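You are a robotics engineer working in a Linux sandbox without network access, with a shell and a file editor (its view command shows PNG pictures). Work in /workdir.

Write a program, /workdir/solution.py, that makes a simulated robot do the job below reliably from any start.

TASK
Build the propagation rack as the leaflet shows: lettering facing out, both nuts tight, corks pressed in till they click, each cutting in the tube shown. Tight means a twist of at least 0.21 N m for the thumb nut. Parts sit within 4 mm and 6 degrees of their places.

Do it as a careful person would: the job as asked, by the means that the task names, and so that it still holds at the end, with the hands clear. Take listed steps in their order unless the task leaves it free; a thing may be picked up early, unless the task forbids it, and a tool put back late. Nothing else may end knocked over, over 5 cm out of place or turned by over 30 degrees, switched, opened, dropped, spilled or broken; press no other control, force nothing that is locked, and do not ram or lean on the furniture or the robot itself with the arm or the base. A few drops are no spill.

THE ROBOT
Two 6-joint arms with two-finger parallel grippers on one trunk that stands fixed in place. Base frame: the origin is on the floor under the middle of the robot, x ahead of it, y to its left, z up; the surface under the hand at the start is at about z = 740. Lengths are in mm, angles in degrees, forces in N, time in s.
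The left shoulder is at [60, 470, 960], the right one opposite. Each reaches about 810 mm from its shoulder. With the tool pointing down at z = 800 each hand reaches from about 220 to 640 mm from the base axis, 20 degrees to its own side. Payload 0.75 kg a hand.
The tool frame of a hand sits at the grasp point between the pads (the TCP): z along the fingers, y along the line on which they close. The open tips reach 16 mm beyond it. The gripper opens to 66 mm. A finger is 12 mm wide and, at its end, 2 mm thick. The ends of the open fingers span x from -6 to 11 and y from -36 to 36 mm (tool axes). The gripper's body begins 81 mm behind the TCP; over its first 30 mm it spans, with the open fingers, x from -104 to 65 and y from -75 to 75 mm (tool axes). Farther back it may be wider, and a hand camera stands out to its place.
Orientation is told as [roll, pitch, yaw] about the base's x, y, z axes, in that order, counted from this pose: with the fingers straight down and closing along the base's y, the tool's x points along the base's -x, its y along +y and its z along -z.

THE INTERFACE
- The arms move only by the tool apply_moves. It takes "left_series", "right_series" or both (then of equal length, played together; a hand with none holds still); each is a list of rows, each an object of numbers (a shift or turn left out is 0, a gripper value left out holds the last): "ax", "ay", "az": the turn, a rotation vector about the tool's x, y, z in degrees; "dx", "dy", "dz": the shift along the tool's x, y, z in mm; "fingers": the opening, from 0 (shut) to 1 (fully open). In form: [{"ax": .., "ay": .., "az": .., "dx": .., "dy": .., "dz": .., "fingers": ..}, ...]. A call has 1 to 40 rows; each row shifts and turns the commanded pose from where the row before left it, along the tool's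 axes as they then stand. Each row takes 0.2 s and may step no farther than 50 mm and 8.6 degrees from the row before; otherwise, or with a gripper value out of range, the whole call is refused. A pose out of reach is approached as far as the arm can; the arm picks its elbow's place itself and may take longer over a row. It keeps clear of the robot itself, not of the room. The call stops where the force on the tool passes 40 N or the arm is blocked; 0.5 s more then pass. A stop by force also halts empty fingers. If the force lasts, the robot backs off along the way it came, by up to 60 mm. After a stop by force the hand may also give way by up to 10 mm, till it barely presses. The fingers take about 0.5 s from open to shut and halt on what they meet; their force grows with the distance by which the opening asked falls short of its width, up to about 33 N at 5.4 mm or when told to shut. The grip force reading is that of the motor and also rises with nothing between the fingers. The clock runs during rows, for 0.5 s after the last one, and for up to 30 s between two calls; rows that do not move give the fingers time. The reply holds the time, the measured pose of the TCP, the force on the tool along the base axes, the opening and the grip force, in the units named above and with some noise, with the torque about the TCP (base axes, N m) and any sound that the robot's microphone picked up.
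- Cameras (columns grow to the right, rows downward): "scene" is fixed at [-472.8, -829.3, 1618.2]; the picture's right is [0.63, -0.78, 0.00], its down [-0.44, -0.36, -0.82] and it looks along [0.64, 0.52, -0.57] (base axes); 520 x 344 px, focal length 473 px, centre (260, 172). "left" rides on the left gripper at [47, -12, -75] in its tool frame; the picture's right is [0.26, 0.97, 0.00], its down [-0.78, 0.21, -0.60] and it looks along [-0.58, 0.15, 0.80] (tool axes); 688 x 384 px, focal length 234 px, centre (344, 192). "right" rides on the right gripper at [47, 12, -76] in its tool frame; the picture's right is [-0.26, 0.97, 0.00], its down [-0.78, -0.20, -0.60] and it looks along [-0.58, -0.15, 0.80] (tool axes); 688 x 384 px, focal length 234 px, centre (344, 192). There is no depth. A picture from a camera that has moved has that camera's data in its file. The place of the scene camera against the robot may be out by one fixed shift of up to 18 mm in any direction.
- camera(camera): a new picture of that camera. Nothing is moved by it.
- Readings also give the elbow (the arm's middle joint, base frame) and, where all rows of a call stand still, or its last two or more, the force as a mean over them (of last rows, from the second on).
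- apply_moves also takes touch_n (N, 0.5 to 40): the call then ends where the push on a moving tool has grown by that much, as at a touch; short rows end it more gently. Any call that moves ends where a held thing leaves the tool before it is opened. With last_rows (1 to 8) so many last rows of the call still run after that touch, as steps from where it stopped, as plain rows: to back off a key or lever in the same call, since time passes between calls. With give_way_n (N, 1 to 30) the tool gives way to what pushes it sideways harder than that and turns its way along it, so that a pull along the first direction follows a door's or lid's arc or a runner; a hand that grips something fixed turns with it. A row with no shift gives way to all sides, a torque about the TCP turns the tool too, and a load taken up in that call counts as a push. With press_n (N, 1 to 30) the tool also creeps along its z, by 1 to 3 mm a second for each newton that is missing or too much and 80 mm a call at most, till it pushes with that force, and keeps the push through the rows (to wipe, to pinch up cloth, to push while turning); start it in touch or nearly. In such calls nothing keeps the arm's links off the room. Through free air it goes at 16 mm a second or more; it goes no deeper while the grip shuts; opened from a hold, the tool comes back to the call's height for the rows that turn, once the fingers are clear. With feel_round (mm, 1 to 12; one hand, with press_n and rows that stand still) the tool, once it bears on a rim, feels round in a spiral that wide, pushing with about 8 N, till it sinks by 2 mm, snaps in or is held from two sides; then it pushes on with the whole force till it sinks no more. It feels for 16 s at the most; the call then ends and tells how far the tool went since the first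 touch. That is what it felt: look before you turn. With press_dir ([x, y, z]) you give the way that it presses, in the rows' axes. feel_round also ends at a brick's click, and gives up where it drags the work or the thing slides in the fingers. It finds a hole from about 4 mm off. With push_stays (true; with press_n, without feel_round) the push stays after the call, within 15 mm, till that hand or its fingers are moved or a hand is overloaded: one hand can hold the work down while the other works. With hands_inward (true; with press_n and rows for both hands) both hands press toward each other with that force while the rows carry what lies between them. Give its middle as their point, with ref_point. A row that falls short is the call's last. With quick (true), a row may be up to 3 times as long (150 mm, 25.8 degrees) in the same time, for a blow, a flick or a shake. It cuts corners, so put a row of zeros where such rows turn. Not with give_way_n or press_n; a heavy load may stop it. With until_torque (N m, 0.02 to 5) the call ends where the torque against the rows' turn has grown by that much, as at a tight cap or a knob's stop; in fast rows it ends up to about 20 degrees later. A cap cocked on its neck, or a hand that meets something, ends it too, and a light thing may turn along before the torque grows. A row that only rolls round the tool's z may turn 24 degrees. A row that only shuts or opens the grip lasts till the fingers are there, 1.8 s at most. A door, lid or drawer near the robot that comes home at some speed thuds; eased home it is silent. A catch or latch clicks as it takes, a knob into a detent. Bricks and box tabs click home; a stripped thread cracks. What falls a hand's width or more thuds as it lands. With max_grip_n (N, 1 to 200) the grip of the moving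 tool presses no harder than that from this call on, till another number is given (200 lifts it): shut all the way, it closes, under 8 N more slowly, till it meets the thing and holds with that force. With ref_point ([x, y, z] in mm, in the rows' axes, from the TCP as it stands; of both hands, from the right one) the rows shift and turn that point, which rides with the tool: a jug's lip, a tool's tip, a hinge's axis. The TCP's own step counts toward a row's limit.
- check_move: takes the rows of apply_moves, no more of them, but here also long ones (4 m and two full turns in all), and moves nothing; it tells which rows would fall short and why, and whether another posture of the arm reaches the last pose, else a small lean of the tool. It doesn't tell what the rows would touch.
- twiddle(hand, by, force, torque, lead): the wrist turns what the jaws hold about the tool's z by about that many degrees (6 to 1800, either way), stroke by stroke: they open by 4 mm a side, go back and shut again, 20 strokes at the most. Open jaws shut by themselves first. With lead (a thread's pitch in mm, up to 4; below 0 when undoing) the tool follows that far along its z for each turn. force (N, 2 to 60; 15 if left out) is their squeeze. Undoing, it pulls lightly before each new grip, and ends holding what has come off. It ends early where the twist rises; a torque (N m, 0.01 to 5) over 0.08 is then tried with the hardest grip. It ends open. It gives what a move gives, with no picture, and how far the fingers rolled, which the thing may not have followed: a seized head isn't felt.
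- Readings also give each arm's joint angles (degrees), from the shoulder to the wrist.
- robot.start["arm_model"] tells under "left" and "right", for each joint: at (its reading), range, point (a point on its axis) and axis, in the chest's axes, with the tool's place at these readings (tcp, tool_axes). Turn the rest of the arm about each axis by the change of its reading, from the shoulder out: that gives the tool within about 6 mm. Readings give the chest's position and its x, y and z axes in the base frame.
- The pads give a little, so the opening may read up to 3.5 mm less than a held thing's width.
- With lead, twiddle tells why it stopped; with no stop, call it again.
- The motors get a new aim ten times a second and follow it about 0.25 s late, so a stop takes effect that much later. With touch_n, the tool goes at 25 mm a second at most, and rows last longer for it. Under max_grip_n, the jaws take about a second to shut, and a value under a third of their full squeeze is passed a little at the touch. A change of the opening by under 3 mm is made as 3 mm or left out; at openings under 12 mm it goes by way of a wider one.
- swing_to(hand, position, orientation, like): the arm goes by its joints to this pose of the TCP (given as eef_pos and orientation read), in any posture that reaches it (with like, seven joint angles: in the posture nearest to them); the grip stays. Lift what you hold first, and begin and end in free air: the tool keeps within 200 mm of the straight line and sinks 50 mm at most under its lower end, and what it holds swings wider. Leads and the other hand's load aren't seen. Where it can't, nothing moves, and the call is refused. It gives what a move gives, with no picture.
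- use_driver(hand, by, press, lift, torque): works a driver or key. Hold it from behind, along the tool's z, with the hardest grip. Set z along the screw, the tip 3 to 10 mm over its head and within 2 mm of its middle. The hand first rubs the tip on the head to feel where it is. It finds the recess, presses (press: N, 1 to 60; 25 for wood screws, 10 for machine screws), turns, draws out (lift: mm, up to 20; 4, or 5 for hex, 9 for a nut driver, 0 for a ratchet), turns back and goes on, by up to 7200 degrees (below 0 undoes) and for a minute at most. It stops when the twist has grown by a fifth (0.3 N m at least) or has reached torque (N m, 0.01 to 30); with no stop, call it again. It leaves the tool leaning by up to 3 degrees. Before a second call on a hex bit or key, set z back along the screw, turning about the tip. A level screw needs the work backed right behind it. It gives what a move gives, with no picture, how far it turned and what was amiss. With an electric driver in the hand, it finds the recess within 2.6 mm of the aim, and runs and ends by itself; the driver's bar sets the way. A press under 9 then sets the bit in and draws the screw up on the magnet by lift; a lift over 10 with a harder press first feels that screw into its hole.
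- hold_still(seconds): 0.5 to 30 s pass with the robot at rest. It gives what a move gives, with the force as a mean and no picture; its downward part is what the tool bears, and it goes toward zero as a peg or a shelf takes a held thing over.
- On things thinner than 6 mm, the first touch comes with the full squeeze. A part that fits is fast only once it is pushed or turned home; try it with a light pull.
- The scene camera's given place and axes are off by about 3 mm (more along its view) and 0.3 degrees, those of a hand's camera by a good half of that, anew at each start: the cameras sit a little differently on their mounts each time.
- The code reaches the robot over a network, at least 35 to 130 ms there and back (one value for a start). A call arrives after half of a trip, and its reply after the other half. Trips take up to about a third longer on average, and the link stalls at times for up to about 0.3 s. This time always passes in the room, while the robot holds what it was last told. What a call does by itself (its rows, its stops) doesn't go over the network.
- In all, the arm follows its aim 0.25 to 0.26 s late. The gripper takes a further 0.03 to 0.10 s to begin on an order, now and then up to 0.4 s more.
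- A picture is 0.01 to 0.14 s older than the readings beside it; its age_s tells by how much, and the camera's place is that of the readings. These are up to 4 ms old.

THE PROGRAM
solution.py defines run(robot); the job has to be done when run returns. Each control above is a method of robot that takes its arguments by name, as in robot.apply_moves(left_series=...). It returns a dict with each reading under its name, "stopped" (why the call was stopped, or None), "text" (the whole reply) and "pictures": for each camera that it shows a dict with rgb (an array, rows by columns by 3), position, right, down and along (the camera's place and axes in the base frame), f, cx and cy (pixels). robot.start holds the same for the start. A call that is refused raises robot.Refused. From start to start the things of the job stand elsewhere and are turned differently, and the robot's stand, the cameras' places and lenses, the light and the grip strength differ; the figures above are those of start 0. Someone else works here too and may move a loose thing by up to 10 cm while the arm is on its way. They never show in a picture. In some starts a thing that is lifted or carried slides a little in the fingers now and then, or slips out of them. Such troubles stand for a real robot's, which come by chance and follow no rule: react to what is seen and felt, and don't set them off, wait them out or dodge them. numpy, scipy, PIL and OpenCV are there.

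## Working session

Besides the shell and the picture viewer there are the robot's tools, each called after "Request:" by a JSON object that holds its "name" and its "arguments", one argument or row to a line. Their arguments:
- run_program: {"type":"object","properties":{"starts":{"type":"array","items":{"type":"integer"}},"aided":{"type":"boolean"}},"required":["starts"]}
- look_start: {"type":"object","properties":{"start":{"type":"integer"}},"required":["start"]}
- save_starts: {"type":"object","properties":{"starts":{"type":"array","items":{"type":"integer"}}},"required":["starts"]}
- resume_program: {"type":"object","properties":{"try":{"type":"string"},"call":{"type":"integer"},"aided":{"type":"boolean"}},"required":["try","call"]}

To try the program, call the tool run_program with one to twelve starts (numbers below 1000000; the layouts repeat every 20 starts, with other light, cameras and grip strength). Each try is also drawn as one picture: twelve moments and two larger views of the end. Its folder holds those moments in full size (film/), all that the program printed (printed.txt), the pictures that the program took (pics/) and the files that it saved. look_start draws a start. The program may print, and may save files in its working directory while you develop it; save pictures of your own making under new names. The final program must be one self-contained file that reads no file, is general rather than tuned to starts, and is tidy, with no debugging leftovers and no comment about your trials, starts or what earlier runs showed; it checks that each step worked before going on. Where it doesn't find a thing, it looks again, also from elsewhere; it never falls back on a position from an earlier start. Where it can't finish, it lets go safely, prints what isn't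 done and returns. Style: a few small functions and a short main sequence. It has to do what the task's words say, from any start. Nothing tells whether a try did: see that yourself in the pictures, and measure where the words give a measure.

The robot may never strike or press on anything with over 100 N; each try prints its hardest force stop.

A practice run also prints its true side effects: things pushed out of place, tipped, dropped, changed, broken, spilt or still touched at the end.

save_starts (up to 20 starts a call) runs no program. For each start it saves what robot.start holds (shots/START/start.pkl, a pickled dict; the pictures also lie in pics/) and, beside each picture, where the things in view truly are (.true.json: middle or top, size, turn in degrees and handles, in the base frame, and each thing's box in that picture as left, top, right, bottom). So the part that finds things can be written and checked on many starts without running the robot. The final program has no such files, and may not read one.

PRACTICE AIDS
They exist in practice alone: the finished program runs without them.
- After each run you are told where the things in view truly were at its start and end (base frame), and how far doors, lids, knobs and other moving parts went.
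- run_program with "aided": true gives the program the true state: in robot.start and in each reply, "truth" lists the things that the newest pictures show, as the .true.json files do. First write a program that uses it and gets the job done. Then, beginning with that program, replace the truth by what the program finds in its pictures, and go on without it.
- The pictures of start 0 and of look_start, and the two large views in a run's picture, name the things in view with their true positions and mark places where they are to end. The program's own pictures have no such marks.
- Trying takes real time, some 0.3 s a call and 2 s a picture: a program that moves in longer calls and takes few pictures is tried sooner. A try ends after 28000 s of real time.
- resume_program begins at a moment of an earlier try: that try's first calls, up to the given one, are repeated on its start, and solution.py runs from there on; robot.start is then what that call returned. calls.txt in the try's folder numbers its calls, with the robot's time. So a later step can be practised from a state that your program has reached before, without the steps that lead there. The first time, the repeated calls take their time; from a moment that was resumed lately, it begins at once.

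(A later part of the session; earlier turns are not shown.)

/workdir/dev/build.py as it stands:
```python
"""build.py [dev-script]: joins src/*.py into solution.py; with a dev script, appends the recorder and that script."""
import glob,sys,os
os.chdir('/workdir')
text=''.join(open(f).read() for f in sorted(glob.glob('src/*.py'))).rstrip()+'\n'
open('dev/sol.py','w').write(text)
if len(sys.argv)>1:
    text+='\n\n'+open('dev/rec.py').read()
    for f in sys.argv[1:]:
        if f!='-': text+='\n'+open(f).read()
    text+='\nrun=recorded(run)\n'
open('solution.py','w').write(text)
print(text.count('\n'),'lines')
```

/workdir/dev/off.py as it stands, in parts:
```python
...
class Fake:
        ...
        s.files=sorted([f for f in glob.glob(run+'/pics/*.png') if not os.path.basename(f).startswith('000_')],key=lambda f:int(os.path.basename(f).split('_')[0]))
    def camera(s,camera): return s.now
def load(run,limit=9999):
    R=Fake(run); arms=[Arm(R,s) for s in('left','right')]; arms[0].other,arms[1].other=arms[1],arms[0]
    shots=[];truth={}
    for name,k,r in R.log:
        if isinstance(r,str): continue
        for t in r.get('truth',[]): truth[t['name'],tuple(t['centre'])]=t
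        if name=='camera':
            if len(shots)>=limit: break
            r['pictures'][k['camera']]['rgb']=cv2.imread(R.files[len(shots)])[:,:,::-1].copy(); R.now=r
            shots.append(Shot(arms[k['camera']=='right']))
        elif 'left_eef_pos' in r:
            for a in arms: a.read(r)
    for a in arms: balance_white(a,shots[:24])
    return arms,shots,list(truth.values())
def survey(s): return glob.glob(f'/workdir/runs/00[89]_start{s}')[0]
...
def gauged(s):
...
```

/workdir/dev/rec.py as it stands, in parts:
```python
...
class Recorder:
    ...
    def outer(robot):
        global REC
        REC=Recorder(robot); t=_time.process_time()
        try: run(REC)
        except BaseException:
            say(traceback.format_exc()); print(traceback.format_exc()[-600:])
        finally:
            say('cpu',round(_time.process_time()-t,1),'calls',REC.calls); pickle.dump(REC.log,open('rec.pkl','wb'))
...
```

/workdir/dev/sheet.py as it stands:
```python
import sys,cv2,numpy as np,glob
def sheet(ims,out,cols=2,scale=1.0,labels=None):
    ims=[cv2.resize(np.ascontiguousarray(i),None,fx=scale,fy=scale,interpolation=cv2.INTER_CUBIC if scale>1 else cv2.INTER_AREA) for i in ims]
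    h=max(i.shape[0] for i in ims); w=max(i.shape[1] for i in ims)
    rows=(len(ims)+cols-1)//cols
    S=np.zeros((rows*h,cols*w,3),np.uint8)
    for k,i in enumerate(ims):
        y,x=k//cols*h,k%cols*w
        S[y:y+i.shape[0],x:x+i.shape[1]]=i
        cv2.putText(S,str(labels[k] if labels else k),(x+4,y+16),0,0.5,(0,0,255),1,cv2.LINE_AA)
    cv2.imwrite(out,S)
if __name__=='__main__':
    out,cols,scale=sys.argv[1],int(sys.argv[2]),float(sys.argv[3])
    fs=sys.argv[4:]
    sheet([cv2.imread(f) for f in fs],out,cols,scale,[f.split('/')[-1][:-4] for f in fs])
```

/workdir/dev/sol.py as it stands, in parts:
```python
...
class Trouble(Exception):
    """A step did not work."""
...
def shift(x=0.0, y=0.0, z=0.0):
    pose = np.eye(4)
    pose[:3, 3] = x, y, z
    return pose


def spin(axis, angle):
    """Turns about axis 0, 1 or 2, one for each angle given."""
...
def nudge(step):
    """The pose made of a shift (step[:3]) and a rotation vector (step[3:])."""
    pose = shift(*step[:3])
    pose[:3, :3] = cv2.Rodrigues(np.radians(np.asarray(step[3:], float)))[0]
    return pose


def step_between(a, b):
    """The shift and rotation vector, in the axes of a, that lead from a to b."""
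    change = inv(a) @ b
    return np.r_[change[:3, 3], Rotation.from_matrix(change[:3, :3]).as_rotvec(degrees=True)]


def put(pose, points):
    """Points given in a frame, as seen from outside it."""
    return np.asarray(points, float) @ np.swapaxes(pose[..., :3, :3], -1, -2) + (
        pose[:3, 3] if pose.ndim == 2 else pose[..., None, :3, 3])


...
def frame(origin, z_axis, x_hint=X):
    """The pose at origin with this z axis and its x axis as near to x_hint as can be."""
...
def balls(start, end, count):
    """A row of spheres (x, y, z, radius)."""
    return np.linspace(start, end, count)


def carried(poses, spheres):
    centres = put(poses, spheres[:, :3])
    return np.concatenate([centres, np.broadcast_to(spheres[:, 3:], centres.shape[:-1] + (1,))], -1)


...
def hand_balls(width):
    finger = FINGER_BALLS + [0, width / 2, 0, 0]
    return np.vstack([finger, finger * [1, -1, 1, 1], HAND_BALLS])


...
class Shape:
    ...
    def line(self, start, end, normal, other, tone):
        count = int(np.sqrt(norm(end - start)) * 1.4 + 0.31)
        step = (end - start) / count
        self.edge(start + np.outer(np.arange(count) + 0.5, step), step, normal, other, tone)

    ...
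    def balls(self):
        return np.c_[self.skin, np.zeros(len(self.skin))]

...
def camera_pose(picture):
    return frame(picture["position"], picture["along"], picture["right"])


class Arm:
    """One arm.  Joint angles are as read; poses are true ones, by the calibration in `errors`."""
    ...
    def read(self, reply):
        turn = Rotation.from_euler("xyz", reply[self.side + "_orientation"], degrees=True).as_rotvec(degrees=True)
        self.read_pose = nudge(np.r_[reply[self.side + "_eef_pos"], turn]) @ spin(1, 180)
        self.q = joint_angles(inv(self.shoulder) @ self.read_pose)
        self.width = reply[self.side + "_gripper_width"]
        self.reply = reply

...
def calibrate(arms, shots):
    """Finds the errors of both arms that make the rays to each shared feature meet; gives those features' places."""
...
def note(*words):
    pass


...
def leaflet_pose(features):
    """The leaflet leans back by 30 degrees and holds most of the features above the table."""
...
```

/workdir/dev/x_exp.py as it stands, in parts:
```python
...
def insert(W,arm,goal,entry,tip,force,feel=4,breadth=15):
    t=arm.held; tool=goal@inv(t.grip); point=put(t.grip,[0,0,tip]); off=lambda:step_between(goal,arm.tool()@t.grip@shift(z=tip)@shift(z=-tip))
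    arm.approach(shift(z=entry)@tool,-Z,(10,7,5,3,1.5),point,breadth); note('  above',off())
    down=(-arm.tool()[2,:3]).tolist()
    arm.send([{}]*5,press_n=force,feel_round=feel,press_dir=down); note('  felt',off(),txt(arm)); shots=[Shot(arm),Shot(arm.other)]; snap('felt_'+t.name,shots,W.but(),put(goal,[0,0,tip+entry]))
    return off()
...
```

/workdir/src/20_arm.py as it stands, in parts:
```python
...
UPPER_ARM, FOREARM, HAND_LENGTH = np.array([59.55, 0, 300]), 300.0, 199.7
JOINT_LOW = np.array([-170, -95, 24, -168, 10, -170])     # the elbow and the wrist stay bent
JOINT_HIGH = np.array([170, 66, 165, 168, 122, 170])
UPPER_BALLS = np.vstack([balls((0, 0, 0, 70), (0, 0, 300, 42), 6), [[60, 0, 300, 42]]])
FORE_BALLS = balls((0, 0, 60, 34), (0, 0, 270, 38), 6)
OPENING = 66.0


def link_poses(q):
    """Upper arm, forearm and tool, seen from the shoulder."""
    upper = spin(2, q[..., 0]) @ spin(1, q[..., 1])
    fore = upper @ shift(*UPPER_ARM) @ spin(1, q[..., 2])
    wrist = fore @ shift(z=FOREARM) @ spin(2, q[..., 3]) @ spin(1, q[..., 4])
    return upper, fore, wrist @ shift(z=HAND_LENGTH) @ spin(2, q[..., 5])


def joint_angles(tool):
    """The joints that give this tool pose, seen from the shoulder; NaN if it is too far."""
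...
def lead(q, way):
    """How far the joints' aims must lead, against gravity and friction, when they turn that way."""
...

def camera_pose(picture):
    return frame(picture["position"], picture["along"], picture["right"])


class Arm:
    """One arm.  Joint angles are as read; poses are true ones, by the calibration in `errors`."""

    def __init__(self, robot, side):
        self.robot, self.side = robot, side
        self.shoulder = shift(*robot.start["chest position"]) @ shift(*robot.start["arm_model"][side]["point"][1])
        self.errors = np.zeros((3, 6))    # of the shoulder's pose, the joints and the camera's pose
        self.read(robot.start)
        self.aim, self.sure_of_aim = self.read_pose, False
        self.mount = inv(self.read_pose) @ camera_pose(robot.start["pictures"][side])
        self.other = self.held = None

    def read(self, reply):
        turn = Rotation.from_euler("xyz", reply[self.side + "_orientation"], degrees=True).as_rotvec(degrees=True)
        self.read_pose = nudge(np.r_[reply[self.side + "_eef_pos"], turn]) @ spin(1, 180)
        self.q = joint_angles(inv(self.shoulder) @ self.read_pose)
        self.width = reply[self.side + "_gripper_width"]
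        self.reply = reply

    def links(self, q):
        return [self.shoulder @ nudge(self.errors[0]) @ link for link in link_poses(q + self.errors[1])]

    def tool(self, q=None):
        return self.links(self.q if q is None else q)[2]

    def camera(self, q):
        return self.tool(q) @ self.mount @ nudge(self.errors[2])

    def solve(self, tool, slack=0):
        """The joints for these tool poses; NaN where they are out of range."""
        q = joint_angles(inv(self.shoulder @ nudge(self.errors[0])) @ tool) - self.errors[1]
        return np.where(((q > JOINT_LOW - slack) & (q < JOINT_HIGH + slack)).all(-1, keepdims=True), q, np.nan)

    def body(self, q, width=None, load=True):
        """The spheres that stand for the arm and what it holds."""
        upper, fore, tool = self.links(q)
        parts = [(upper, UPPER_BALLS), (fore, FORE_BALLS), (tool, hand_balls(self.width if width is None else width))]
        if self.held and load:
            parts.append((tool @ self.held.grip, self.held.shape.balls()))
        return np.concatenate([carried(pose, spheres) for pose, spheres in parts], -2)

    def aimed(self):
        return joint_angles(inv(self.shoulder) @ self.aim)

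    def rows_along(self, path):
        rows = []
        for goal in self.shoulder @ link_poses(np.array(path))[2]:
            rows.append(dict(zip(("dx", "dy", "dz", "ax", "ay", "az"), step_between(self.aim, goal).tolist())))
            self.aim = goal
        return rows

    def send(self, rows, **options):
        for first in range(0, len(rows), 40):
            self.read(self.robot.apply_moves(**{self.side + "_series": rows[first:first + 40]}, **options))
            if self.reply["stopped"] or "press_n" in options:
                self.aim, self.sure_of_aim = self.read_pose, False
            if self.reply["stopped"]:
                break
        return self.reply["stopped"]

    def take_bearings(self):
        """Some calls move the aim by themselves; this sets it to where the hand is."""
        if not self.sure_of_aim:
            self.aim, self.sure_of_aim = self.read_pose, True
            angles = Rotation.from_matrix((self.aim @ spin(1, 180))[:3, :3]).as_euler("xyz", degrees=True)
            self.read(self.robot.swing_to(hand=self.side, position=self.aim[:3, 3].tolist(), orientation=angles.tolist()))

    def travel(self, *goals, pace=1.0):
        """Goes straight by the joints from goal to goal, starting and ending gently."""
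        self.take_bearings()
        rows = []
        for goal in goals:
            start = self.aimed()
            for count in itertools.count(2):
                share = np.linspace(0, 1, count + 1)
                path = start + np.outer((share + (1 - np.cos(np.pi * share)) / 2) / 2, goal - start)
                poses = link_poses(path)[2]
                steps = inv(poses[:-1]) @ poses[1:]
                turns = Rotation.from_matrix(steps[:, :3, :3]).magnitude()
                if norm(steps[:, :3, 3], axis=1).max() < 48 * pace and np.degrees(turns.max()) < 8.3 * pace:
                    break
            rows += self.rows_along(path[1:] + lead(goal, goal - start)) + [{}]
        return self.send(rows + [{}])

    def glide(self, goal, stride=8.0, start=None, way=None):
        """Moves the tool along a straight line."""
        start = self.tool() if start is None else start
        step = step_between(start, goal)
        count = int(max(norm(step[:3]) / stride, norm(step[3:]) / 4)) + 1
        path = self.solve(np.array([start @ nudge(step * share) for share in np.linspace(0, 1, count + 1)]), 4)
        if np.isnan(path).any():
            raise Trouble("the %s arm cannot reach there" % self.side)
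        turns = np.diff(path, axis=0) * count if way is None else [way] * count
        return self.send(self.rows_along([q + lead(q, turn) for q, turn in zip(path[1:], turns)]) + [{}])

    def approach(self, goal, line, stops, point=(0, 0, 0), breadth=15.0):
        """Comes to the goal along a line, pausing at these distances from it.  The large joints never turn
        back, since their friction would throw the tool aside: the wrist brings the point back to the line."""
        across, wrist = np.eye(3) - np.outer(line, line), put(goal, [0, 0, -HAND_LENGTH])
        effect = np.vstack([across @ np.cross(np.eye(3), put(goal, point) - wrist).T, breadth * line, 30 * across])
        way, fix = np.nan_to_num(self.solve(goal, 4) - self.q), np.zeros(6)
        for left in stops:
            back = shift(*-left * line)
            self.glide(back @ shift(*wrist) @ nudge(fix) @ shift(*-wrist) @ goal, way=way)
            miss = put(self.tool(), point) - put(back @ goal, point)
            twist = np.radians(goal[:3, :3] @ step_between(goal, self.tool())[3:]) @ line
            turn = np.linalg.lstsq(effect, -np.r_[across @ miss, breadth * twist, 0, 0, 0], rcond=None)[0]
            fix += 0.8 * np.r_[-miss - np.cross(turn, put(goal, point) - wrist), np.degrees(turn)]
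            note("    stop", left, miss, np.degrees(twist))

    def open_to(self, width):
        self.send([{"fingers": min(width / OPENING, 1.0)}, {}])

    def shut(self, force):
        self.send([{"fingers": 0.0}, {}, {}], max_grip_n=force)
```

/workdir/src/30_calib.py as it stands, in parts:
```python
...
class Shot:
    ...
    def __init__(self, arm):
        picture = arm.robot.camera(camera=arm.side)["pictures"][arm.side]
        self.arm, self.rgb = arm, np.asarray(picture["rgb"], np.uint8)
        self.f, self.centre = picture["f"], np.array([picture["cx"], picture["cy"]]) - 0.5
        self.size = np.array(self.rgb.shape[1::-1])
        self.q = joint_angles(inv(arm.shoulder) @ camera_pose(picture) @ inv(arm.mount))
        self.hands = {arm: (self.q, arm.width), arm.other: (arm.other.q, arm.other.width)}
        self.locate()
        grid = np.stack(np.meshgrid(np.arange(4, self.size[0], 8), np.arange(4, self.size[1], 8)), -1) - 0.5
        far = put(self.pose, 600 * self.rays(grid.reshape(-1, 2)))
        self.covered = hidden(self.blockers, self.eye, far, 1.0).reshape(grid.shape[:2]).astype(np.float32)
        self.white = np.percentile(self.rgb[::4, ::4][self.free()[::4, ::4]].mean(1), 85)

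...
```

```bash
cd /workdir && export OMP_NUM_THREADS=1 OPENBLAS_NUM_THREADS=1 && cat > /tmp/a.py <<'E'
import sys; sys.path.insert(0,'/workdir/dev')
from off import *
from scipy.optimize import least_squares
for run in [survey(s) for s in (0,1,2,3,7,12)]:
  R=Fake(run); arms={s:Arm(R,s) for s in('left','right')}; D={'left':[],'right':[]}
  for i,(name,k,r) in list(enumerate(R.log)):
    if isinstance(r,str): continue
    if name=='camera':
        a=arms[k['camera']]; D[a.side].append((a.read_pose,camera_pose(r['pictures'][k['camera']])))
    else:
        for a in arms.values(): a.read(r)
  E=pickle.load(open(run+'/cal.pkl','rb'))
  for j,(s,d) in enumerate(D.items()):
    a=arms[s]
    def res(v):
        out=[]
        for T,C in d:
            P=T@a.mount@nudge(v[:6]); P[:3,3]+=v[6:9]; P[:3,:3]=nudge(np.r_[0,0,0,v[9:]])[:3,:3]@P[:3,:3]
            out.append(step_between(P,C)*[1,1,1,3,3,3])
        return np.ravel(out)
    r=least_squares(res,np.zeros(12)); M=a.mount@nudge(r.x[:6])
    print(run[-7:],s,'rms0',res(np.zeros(12)).std().round(2),'rms',r.fun.reshape(-1,6).std(0),'cam',r.x[:6],'world',r.x[6:],'M',M[:3,3],'\n      cal',E[j][2],E[j][0])
E
python3 /tmp/a.py
```

```text
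_start0 left rms0 0.45 rms [0.19 0.11 0.17 0.09 0.07 0.08] cam [ 0.95 -0.28 -0.45 -0.03 -0.07  0.06] world [ 0.61 -0.36 -0.08 -0.01  0.03  0.09] M [ 47.15 -12.48 -75.4 ] 
      cal [ 0.06  0.22 -2.69  0.06 -0.05 -0.03] [-0.04  2.1  -0.68  0.03  0.24 -0.  ]
_start0 right rms0 0.87 rms [0.15 0.1  0.17 0.11 0.13 0.09] cam [-1.57 -1.   -0.69 -0.06 -0.01  0.11] world [ 1.51  1.18 -0.12  0.01  0.07  0.05] M [ 47.14  12.48 -75.6 ] 
      cal [ 0.85 -1.55 -0.79 -0.31 -0.03 -0.01] [ 0.04 -2.1   0.68  0.08 -0.24 -0.01]
_start1 left rms0 0.4 rms [0.16 0.12 0.16 0.1  0.08 0.08] cam [-0.64  0.28 -0.99 -0.02 -0.12  0.09] world [ 0.28  0.73 -0.48  0.02  0.03  0.1 ] M [ 47.11 -12.52 -75.71] 
      cal [ 0.58 -0.82 -1.01  0.04 -0.09 -0.07] [ 0.01  0.28  1.27 -0.09  0.05  0.  ]
_start1 right rms0 0.92 rms [0.2  0.16 0.14 0.07 0.1  0.07] cam [-0.64  1.28  1.42 -0.06 -0.08  0.08] world [-1.8   1.31  0.41  0.01  0.02  0.07] M [ 47.25  12.53 -75.  ] 
      cal [-0.04 -0.73 -1.2   0.01 -0.14 -0.1 ] [-0.01 -0.28 -1.27 -0.12 -0.05 -0.  ]
_start2 left rms0 0.28 rms [0.14 0.1  0.15 0.09 0.09 0.09] cam [-0.41 -0.08 -0.44 -0.02  0.07  0.02] world [ 0.23  0.49 -0.35 -0.05 -0.04  0.01] M [ 47.12 -12.43 -75.58] 
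      cal [ 0.74 -0.06  4.89  0.05  0.04  0.02] [-0.05  0.62 -0.31  0.04  0.12 -0.  ]
_start2 right rms0 0.64 rms [0.12 0.13 0.2  0.09 0.09 0.09] cam [-0.93  0.74  1.03  0.01  0.05  0.03] world [-0.96  1.06  0.02 -0.04 -0.03 -0.03] M [ 47.25  12.45 -75.37] 
      cal [-0.04 -0.23 -3.95 -0.06 -0.19 -0.14] [ 0.05 -0.62  0.31  0.01 -0.12 -0.  ]
_start3 left rms0 0.3 rms [0.17 0.13 0.13 0.08 0.11 0.08] cam [ 0.69 -0.19  0.42 -0.04 -0.04 -0.08] world [-0.16 -0.42  0.39  0.05  0.02  0.02] M [ 47.21 -12.5  -75.02] 
      cal [1.5  0.87 0.37 0.09 0.06 0.01] [ 0.05  0.46 -0.15  0.02 -0.34  0.01]
_start3 right rms0 0.58 rms [0.14 0.14 0.13 0.08 0.07 0.08] cam [ 0.3  -1.16 -0.58 -0.03 -0.02 -0.06] world [ 1.21 -0.83  0.37  0.06  0.03 -0.01] M [ 47.25  12.54 -75.1 ] 
      cal [ 1.12 -1.3  -0.76 -0.12  0.04  0.01] [-0.05 -0.46  0.15  0.    0.34  0.  ]
_start7 left rms0 0.38 rms [0.16 0.18 0.14 0.08 0.1  0.08] cam [-0.85  0.12 -0.59 -0.01  0.11 -0.04] world [ 0.06  0.63 -0.19  0.    0.   -0.05] M [ 47.16 -12.43 -75.53] 
      cal [-0.44  0.04 -5.68 -0.09  0.09  0.07] [ 0.04 -0.15 -0.24  0.06  0.25  0.  ]
_start7 right rms0 0.76 rms [0.2  0.17 0.13 0.07 0.09 0.08] cam [-0.11  1.6   0.98  0.03  0.01  0.03] world [-1.76  0.51 -0.05 -0.02 -0.01 -0.02] M [ 47.09  12.51 -75.45] 
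      cal [-0.92  0.21  1.22 -0.12 -0.11 -0.05] [-0.04  0.15  0.24 -0.02 -0.25  0.  ]
start12 left rms0 0.29 rms [0.15 0.13 0.17 0.08 0.08 0.1 ] cam [-0.5   0.25  0.31 -0.   -0.01 -0.03] world [-0.45  0.4  -0.08  0.01  0.   -0.04] M [ 47.11 -12.53 -75.36] 
      cal [ 1.15  0.12 -2.74 -0.06  0.11  0.06] [-0.02 -0.5  -0.22  0.04 -0.01 -0.  ]
start12 right rms0 0.68 rms [0.21 0.16 0.17 0.11 0.1  0.1 ] cam [ 1.02  1.12  0.45 -0.01  0.    0.02] world [-1.3  -0.87 -0.03  0.03 -0.02  0.03] M [ 47.09  12.42 -75.45] 
      cal [ 0.97 -1.01  0.05 -0.11  0.03  0.02] [ 0.02  0.5   0.22 -0.    0.01 -0.  ]
```

```bash
cd /workdir && python3 - <<'E'
import re
p='src/20_arm.py'; s=open(p).read()
s=s[:s.index('def camera_pose')]+'''class Arm:
    """One arm.  Joint angles are as read; poses are true ones, by the calibration in `errors`."""

    def __init__(self, robot, side):
        self.robot, self.side = robot, side
        self.shoulder = shift(*robot.start["chest position"]) @ shift(*robot.start["arm_model"][side]["point"][1])
        self.errors = np.zeros((3, 6))    # of the shoulder's pose, the joints and the camera's pose
        self.read(robot.start)
        self.aim, self.sure_of_aim = self.read_pose, False
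        picture = robot.start["pictures"][side]
        self.mount = inv(self.read_pose) @ frame(picture["position"], picture["along"], picture["right"])
        self.mount[:3, 3] = np.multiply(CAMERA_PLACE, [1, np.sign(self.shoulder[1, 3]), 1])
        self.other = self.held = None

    def read(self, reply):
        turn = Rotation.from_euler("xyz", reply[self.side + "_orientation"], degrees=True).as_rotvec(degrees=True)
        self.read_pose = nudge(np.r_[reply[self.side + "_eef_pos"], turn]) @ spin(1, 180)
        self.q = joint_angles(inv(self.shoulder) @ self.read_pose)
        self.width = reply[self.side + "_gripper_width"]

    def order(self, control, **options):
        """Calls one of the robot's controls and keeps both arms' readings up to date."""
        reply = getattr(self.robot, control)(**options)
        self.read(reply)
        self.other.read(reply)
        return reply

    def links(self, q):
        return [self.shoulder @ nudge(self.errors[0]) @ link for link in link_poses(q + self.errors[1])]

    def tool(self, q=None):
        return self.links(self.q if q is None else q)[2]

    def camera(self, q):
        return self.tool(q) @ self.mount @ nudge(self.errors[2])

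    def solve(self, tool, slack=0):
        """The joints for these tool poses; NaN where they are out of range."""
        q = joint_angles(inv(self.shoulder @ nudge(self.errors[0])) @ tool) - self.errors[1]
        return np.where(((q > JOINT_LOW - slack) & (q < JOINT_HIGH + slack)).all(-1, keepdims=True), q, np.nan)

    def body(self, q, width=None, load=True):
        """The spheres that stand for the arm and what it holds."""
        upper, fore, tool = self.links(q)
        parts = [(upper, UPPER_BALLS), (fore, FORE_BALLS), (tool, hand_balls(self.width if width is None else width))]
        if self.held and load:
            parts.append((tool @ self.held.grip, self.held.shape.balls()))
        return np.concatenate([carried(pose, spheres) for pose, spheres in parts], -2)

    def rows_along(self, path):
        rows = []
        for goal in self.shoulder @ link_poses(np.array(path))[2]:
            rows.append(dict(zip(("dx", "dy", "dz", "ax", "ay", "az"), step_between(self.aim, goal).tolist())))
            self.aim = goal
        return rows

    def send(self, rows, **options):
        """Plays the rows; gives the last reply."""
        for first in range(0, len(rows), 40):
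            reply = self.order("apply_moves", **{self.side + "_series": rows[first:first + 40]}, **options)
            if reply["stopped"] or "press_n" in options:
                self.aim, self.sure_of_aim = self.read_pose, False
            if reply["stopped"]:
                break
        return reply

    def move(self, rows):
        stopped = self.send(rows)["stopped"]
        if stopped:
            raise Trouble("the %s arm was stopped: %s" % (self.side, stopped))

    def take_bearings(self):
        """Some calls move the aim by themselves; this sets it to where it is thought to be."""
        if not self.sure_of_aim:
            angles = Rotation.from_matrix((self.aim @ spin(1, 180))[:3, :3]).as_euler("xyz", degrees=True)
            self.order("swing_to", hand=self.side, position=self.aim[:3, 3].tolist(), orientation=angles.tolist())
            self.sure_of_aim = True

    def travel(self, *goals, pace=1.0):
        """Goes straight by the joints from goal to goal, starting and ending gently."""
        self.take_bearings()
        rows = []
        for before, goal in zip((self.q,) + goals, goals):
            start = joint_angles(inv(self.shoulder) @ self.aim)
            for count in itertools.count(2):
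                share = np.linspace(0, 1, count + 1)
                path = start + np.outer((share + (1 - np.cos(np.pi * share)) / 2) / 2, goal + lead(goal, goal - before) - start)
                poses = link_poses(path)[2]
                steps = inv(poses[:-1]) @ poses[1:]
                turns = Rotation.from_matrix(steps[:, :3, :3]).magnitude()
                if norm(steps[:, :3, 3], axis=1).max() < 48 * pace and np.degrees(turns.max()) < 8.3 * pace:
                    break
            rows += self.rows_along(path[1:]) + [{}]
        self.move(rows + [{}])

    def glide(self, goal, stride=8.0, way=None):
        """Moves the tool along a straight line."""
        step = step_between(self.tool(), goal)
        count = int(max(norm(step[:3]) / stride, norm(step[3:]) / 4)) + 1
        path = self.solve(np.array([self.tool() @ nudge(step * share) for share in np.linspace(0, 1, count + 1)]), 6)
        if np.isnan(path[1:]).any():
            raise Trouble("the %s arm cannot reach there" % self.side)
        turns = np.nan_to_num(np.diff(path, axis=0)) * count if way is None else [way] * count
        self.move(self.rows_along([q + lead(q, turn) for q, turn in zip(path[1:], turns)]) + [{}])

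    def approach(self, goal, line, stops, point=(0, 0, 0), breadth=15.0):
        """Comes to the goal along a line, pausing at these distances from it.  The large joints never turn
        back, since their friction would throw the tool aside: the wrist brings the point back to the line."""
        across, wrist = np.eye(3) - np.outer(line, line), put(goal, [0, 0, -HAND_LENGTH])
        effect = np.vstack([across @ np.cross(np.eye(3), put(goal, point) - wrist).T, breadth * line, 30 * across])
        way, fix = np.nan_to_num(self.solve(goal, 6) - self.q), np.zeros(6)
        for left in stops:
            back = shift(*-left * line)
            self.glide(back @ shift(*wrist) @ nudge(fix) @ shift(*-wrist) @ goal, way=way)
            miss = put(self.tool(), point) - put(back @ goal, point)
            twist = np.radians(goal[:3, :3] @ step_between(goal, self.tool())[3:]) @ line
            turn = np.linalg.lstsq(effect, -np.r_[across @ miss, breadth * twist, 0, 0, 0], rcond=None)[0]
            fix += 0.8 * np.r_[-miss - np.cross(turn, put(goal, point) - wrist), np.degrees(turn)]
            note("    stop", left, miss, np.degrees(twist))

    def press(self, force, seconds=1.0, **options):
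        """Pushes straight down."""
        return self.send([{}] * int(seconds * 5), press_n=force, press_dir=(-self.tool()[2, :3]).tolist(), **options)

    def open_to(self, width):
        self.send([{"fingers": min(width / OPENING, 1.0)}, {}])

    def shut(self, force):
        self.send([{"fingers": 0.0}, {}, {}], max_grip_n=force)


'''
s=s.replace("OPENING = 66.0\n","OPENING, CAMERA_PLACE = 66.0, (47.2, -12.5, -75.4)     # the left camera; the right one mirrors it\n")
open(p,'w').write(s)
p='src/30_calib.py'; s=open(p).read()
s=s.replace('''        picture = arm.robot.camera(camera=arm.side)["pictures"][arm.side]
''','''        arm.order("hold_still", seconds=0.5)
        picture = arm.robot.camera(camera=arm.side)["pictures"][arm.side]
''').replace('''        self.q = joint_angles(inv(arm.shoulder) @ camera_pose(picture) @ inv(arm.mount))
        self.hands = {arm: (self.q, arm.width), arm.other: (arm.other.q, arm.other.width)}
''','''        self.q, self.hands = arm.q, {hand: (hand.q, hand.width) for hand in (arm, arm.other)}
''')
open(p,'w').write(s)
p='dev/off.py'; s=open(p).read()
s=s.replace("    def camera(s,camera): return s.now\n","    def camera(s,camera): return s.now\n    def hold_still(s,seconds): return s.last\n").replace("            for a in arms: a.read(r)\n","            R.last=r\n            for a in arms: a.read(r)\n")
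open(p,'w').write(s)
E
cat dev/t_cal.py; grep -n "" runs/015_start0/out.txt | sed -n '60,100p' | cut -c1-220
```

```text
from off import *
for s in map(int,sys.argv[1:]):
    arms,shots,truth=load(survey(s))
    n,doubt=calibrate(arms,shots); E=[a.errors.copy() for a in arms]; pickle.dump(E,open(survey(s)+'/cal.pkl','wb'))
    test=np.array([pointing((x,y,790),yaw,lean) for x,y,yaw,lean in[(350,250,0,0),(400,50,-90,0),(420,-80,-50,35),(550,380,0,30)]])
    M=np.diag([1,-1,1,1.]); Q=[a.solve(t) for a,t in zip(arms,(test,M@test@M))]
    A=[a.tool(q) for a,q in zip(arms,Q)]
    t=time.process_time(); n2,d2=calibrate(arms,shots[:24]); t=time.process_time()-t
    d=np.array([[step_between(u,v) for u,v in zip(p,a.tool(q))] for a,q,p in zip(arms,Q,A)])
    print(s,len(shots),n,n2,round(t,1),'s diff mm',norm(d[...,:3],axis=2).ravel().round(1),'deg',norm(d[...,3:],axis=2).max().round(2),'foot',np.array([e[0] for e in E]).ravel().round(1))
    if s in(0,13): print(np.array(E)[:,1:].reshape(2,12)); print(d2.reshape(2,18))
60:  in hand [ 2.18  1.11  1.35 -0.63 -0.57  0.41] 0.76 246.02 doubt [0.16 0.08 0.23 0.2  0.22 0.39]
61:    stop 10 [-0.66  0.66  0.08] 0.17
62:    stop 7 [-0.46  0.81 -0.2 ] 0.12
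63:    stop 5 [-1.87 -1.24 -2.19] -0.56
64:    stop 3 [ 0.56 -0.95 -0.06] -0.42
65:    stop 1.5 [ 1.09 -0.62  1.14] -0.46
66:  above [-0.6  -0.84 17.65 -0.39  0.15  0.46]
67:  felt [-0.92 -2.6  14.36 -1.23 -0.06 -0.16] the right tool went since the first touch: [0.1, -1.0, -0.3] F [-1.01, -0.46, 10.07] w 42.8 t 322
68:  check [ 0.4   0.46 -1.28 -0.66 -0.33 -1.99] 0.23 236.41
69:upright at [145.35  14.51  13.08   0.63  -2.93 177.82]
70:Traceback (most recent call last):
71:  File "solution.py", line 1189, in outer
72:    try: run(REC)
73:         ~~~^^^^^
74:  File "solution.py", line 1305, in run
75:    arm=fetch(W,rail,g(),38); goal=line_up(W,arm,g,ups,42,0); insert(W,arm,goal,22,0,12,3,145); let_go(W,arm); check(W,rail,arm); park(W,arm.other)
76:  File "solution.py", line 1267, in fetch
77:    c,a,p,b=plan(W,thing,goal,lift); take(W,thing,a); arm=a.arm
78:                                     ~~~~^^^^^^^^^^^
79:  File "solution.py", line 1256, in take
80:    f=refit(thing,thing.pose,shots,W.things,.6); note('take',thing.name,arm.side,'lean',tilt(thing.pose@hold.tool@spin(0,180)),f.step,f.match,f.seen); thing.pose=f.pose; snap('take_'+thing.name,shots,W.but(),put(thing
81:  File "solution.py", line 919, in refit
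82:    return Fit(shape, pose, clear_views(shots, put(pose, shape.skin[::3]), 7), spread,
83:                            ~~~~~~~~~~~^^^^^^^^^^^^^^^^^^^^^^^^^^^^^^^^^^^^^^
84:  File "solution.py", line 907, in clear_views
85:    return sorted(shots, key=worth, reverse=True)[:count]
86:           ~~~~~~^^^^^^^^^^^^^^^^^^^^^^^^^^^^^^^^
87:  File "solution.py", line 903, in worth
88:    pixels = shot.pixels(points)
89:             ^^^^^^^^^^^
90:AttributeError: 'NoneType' object has no attribute 'pixels'
91:
92:cpu 18.4 calls 173
```

```bash
cd /workdir && export OMP_NUM_THREADS=1 OPENBLAS_NUM_THREADS=1 && python3 dev/build.py && cat > dev/t_cal.py <<'E'
from off import *
for s in map(int,sys.argv[1:]):
    arms,shots,truth=load(survey(s))
    F=calibrate(arms,shots[:24]); E=[a.errors.copy() for a in arms]; pickle.dump(E,open(survey(s)+'/cal.pkl','wb')); pickle.dump(leaflet_pose(F),open(survey(s)+'/leaf.pkl','wb'))
    if os.path.exists(survey(s)+'/gauge.pkl'): os.remove(survey(s)+'/gauge.pkl')
    print(s,len(F),'cam',E[0][2],E[1][2],'foot',E[0][0][:3],end=' '); gauged(s)
E
cd dev; (python3 t_cal.py 0 1 2 3 4 5 6 7 8 9 > /tmp/c1 &  python3 t_cal.py 10 11 12 13 14 15 16 17 18 19 > /tmp/c2; wait); cat /tmp/c1 /tmp/c2
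```

```text
1173 lines
0 2388 cam [-0.1   0.54 -2.77  0.07 -0.05 -0.03] [ 0.7  -1.11 -0.28 -0.34  0.03  0.04] foot [-0.04  1.48 -0.37] 0 gauge [ 4.36 -3.86 -0.42 -0.04  0.13 -0.37] res 0.8
1 1583 cam [ 0.28 -1.47 -0.76  0.02 -0.08 -0.06] [ 0.31 -0.82 -1.38 -0.04 -0.2  -0.15] foot [0.03 0.37 1.06] 1 gauge [-0.98  6.8   0.82 -0.17  0.12  0.71] res 0.8
2 1521 cam [ 0.54 -0.64  5.63  0.06  0.11  0.08] [-0.38 -0.84 -3.49 -0.07 -0.09 -0.06] foot [-0.05  0.65 -0.29] 2 gauge [ 1.57 -2.18  3.94  0.09 -0.33 -0.16] res 0.9
3 1039 cam [ 1.92  1.49  0.58  0.19 -0.05 -0.08] [ 1.55 -1.54 -0.19 -0.18 -0.05 -0.06] foot [0.04 0.43 0.2 ] 3 gauge [ 4.1  -1.77  1.38  0.14 -0.2  -0.35] res 1.1
4 1838 cam [ 2.64 -0.86 -2.56  0.19 -0.19 -0.19] [ 3.   -1.95 -3.55 -0.1  -0.32 -0.29] foot [0.2  0.06 0.4 ] 4 gauge [ 5.28  1.02 -0.74 -0.25  0.29 -0.01] res 1.2
5 1599 cam [-0.17 -1.34 -0.41  0.17  0.09  0.09] [ 0.77 -0.66 -0.6   0.17  0.03  0.  ] foot [-0.03 -1.08  0.27] 5 gauge [ 5.67 -0.88  1.76  0.14 -0.15 -0.14] res 0.5
6 2314 cam [-0.54 -0.42 -1.23 -0.06 -0.06 -0.02] [-0.15  0.92  2.14  0.02  0.01  0.03] foot [ 0.05 -0.23  0.27] 6 gauge [-5.6  -1.08 -3.15 -0.02  0.18 -0.18] res 0.6
7 1662 cam [-0.18  0.5  -5.48 -0.03  0.13  0.09] [-1.04  0.35  0.57 -0.12 -0.07 -0.02] foot [ 0.05 -0.09  0.13] 7 gauge [ 1.12 -3.36  2.46 -0.03 -0.15 -0.53] res 0.5
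8 2136 cam [-0.32  0.44 -0.05  0.03  0.02  0.05] [-1.77  0.42  1.73  0.01  0.11  0.12] foot [-0.05 -0.09  0.61] 8 gauge [-1.5   1.33 -0.6   0.12  0.23  0.12] res 0.9
9 1916 cam [-0.72 -0.2  -0.06 -0.17  0.08  0.09] [ 0.01  0.78  1.31  0.23 -0.18 -0.19] foot [-0.17 -1.31 -0.57] 9 gauge [-1.5   1.31  1.58  0.21 -0.09  0.56] res 0.6
10 1758 cam [ 0.78 -0.6  -2.03  0.24  0.01 -0.02] [ 0.19  0.37  1.37 -0.04 -0.21 -0.17] foot [-0.01 -0.08 -0.37] 10 gauge [-0.16 -1.23 -1.3   0.17  0.75 -0.18] res 1.2
11 1306 cam [-1.68 -0.14 -2.28 -0.11  0.08  0.08] [-1.69  0.19 -0.17  0.22  0.1   0.12] foot [-0.05  0.86  0.03] 11 gauge [-4.75 -1.99  0.98  0.15 -0.01 -0.03] res 0.8
12 1506 cam [ 1.35 -0.64 -2.14 -0.08  0.08  0.04] [ 0.52 -0.97  0.01 -0.07  0.08  0.07] foot [-0.01  0.31 -0.33] 12 gauge [-5.55 -5.51 -2.51  0.17  0.51 -0.63] res 0.6
13 2799 cam [-0.22 -0.6   1.84  0.   -0.03 -0.03] [ 0.86 -2.23  0.34  0.09  0.   -0.02] foot [-0.16  1.8  -0.1 ] 13 gauge [ 0.19  4.77  1.42 -0.05  0.07  0.97] res 0.8
14 1844 cam [-0.61 -0.16  3.06  0.03 -0.09 -0.05] [-0.2  -0.22 -0.55  0.17  0.07  0.05] foot [ 0.   -0.49  0.08] 14 gauge [ 2.06  0.96 -2.11  0.08  0.29  0.17] res 0.8
15 1844 cam [1.69 0.36 0.12 0.25 0.14 0.06] [ 0.   -0.41 -2.58 -0.17 -0.27 -0.2 ] foot [-0.03  1.2  -0.35] 15 gauge [-1.36 -3.29 -2.08 -0.03  0.42 -0.38] res 0.7
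16 1321 cam [ 0.67  0.19  0.38  0.09  0.07 -0.01] [1.03 0.66 1.09 0.12 0.18 0.11] foot [-0.02 -0.2  -0.06] 16 gauge [ 1.89 -5.35  1.44  0.19 -0.16 -0.36] res 2.1
17 1626 cam [ 1.37 -0.99 -0.19 -0.22  0.   -0.01] [-1.9   1.56  2.68 -0.    0.12  0.13] foot [ 0.01 -0.32  0.04] 17 gauge [-5.93  3.74 -0.95 -0.05 -0.14 -0.25] res 2.7
18 2003 cam [-0.66 -0.77 -0.17 -0.21 -0.07 -0.02] [ 0.07 -1.24 -2.9  -0.06 -0.08 -0.07] foot [ 0.11  0.92 -0.24] 18 gauge [-4.88 -1.85  0.68 -0.04  0.32 -0.45] res 0.7
19 1319 cam [1.3  0.13 0.88 0.2  0.02 0.01] [-1.52 -0.76  0.37  0.14 -0.1  -0.04] foot [-0.04  1.15 -0.07] 19 gauge [ 3.57 -2.18 -2.19  0.11  0.02 -0.12] res 0.6
```

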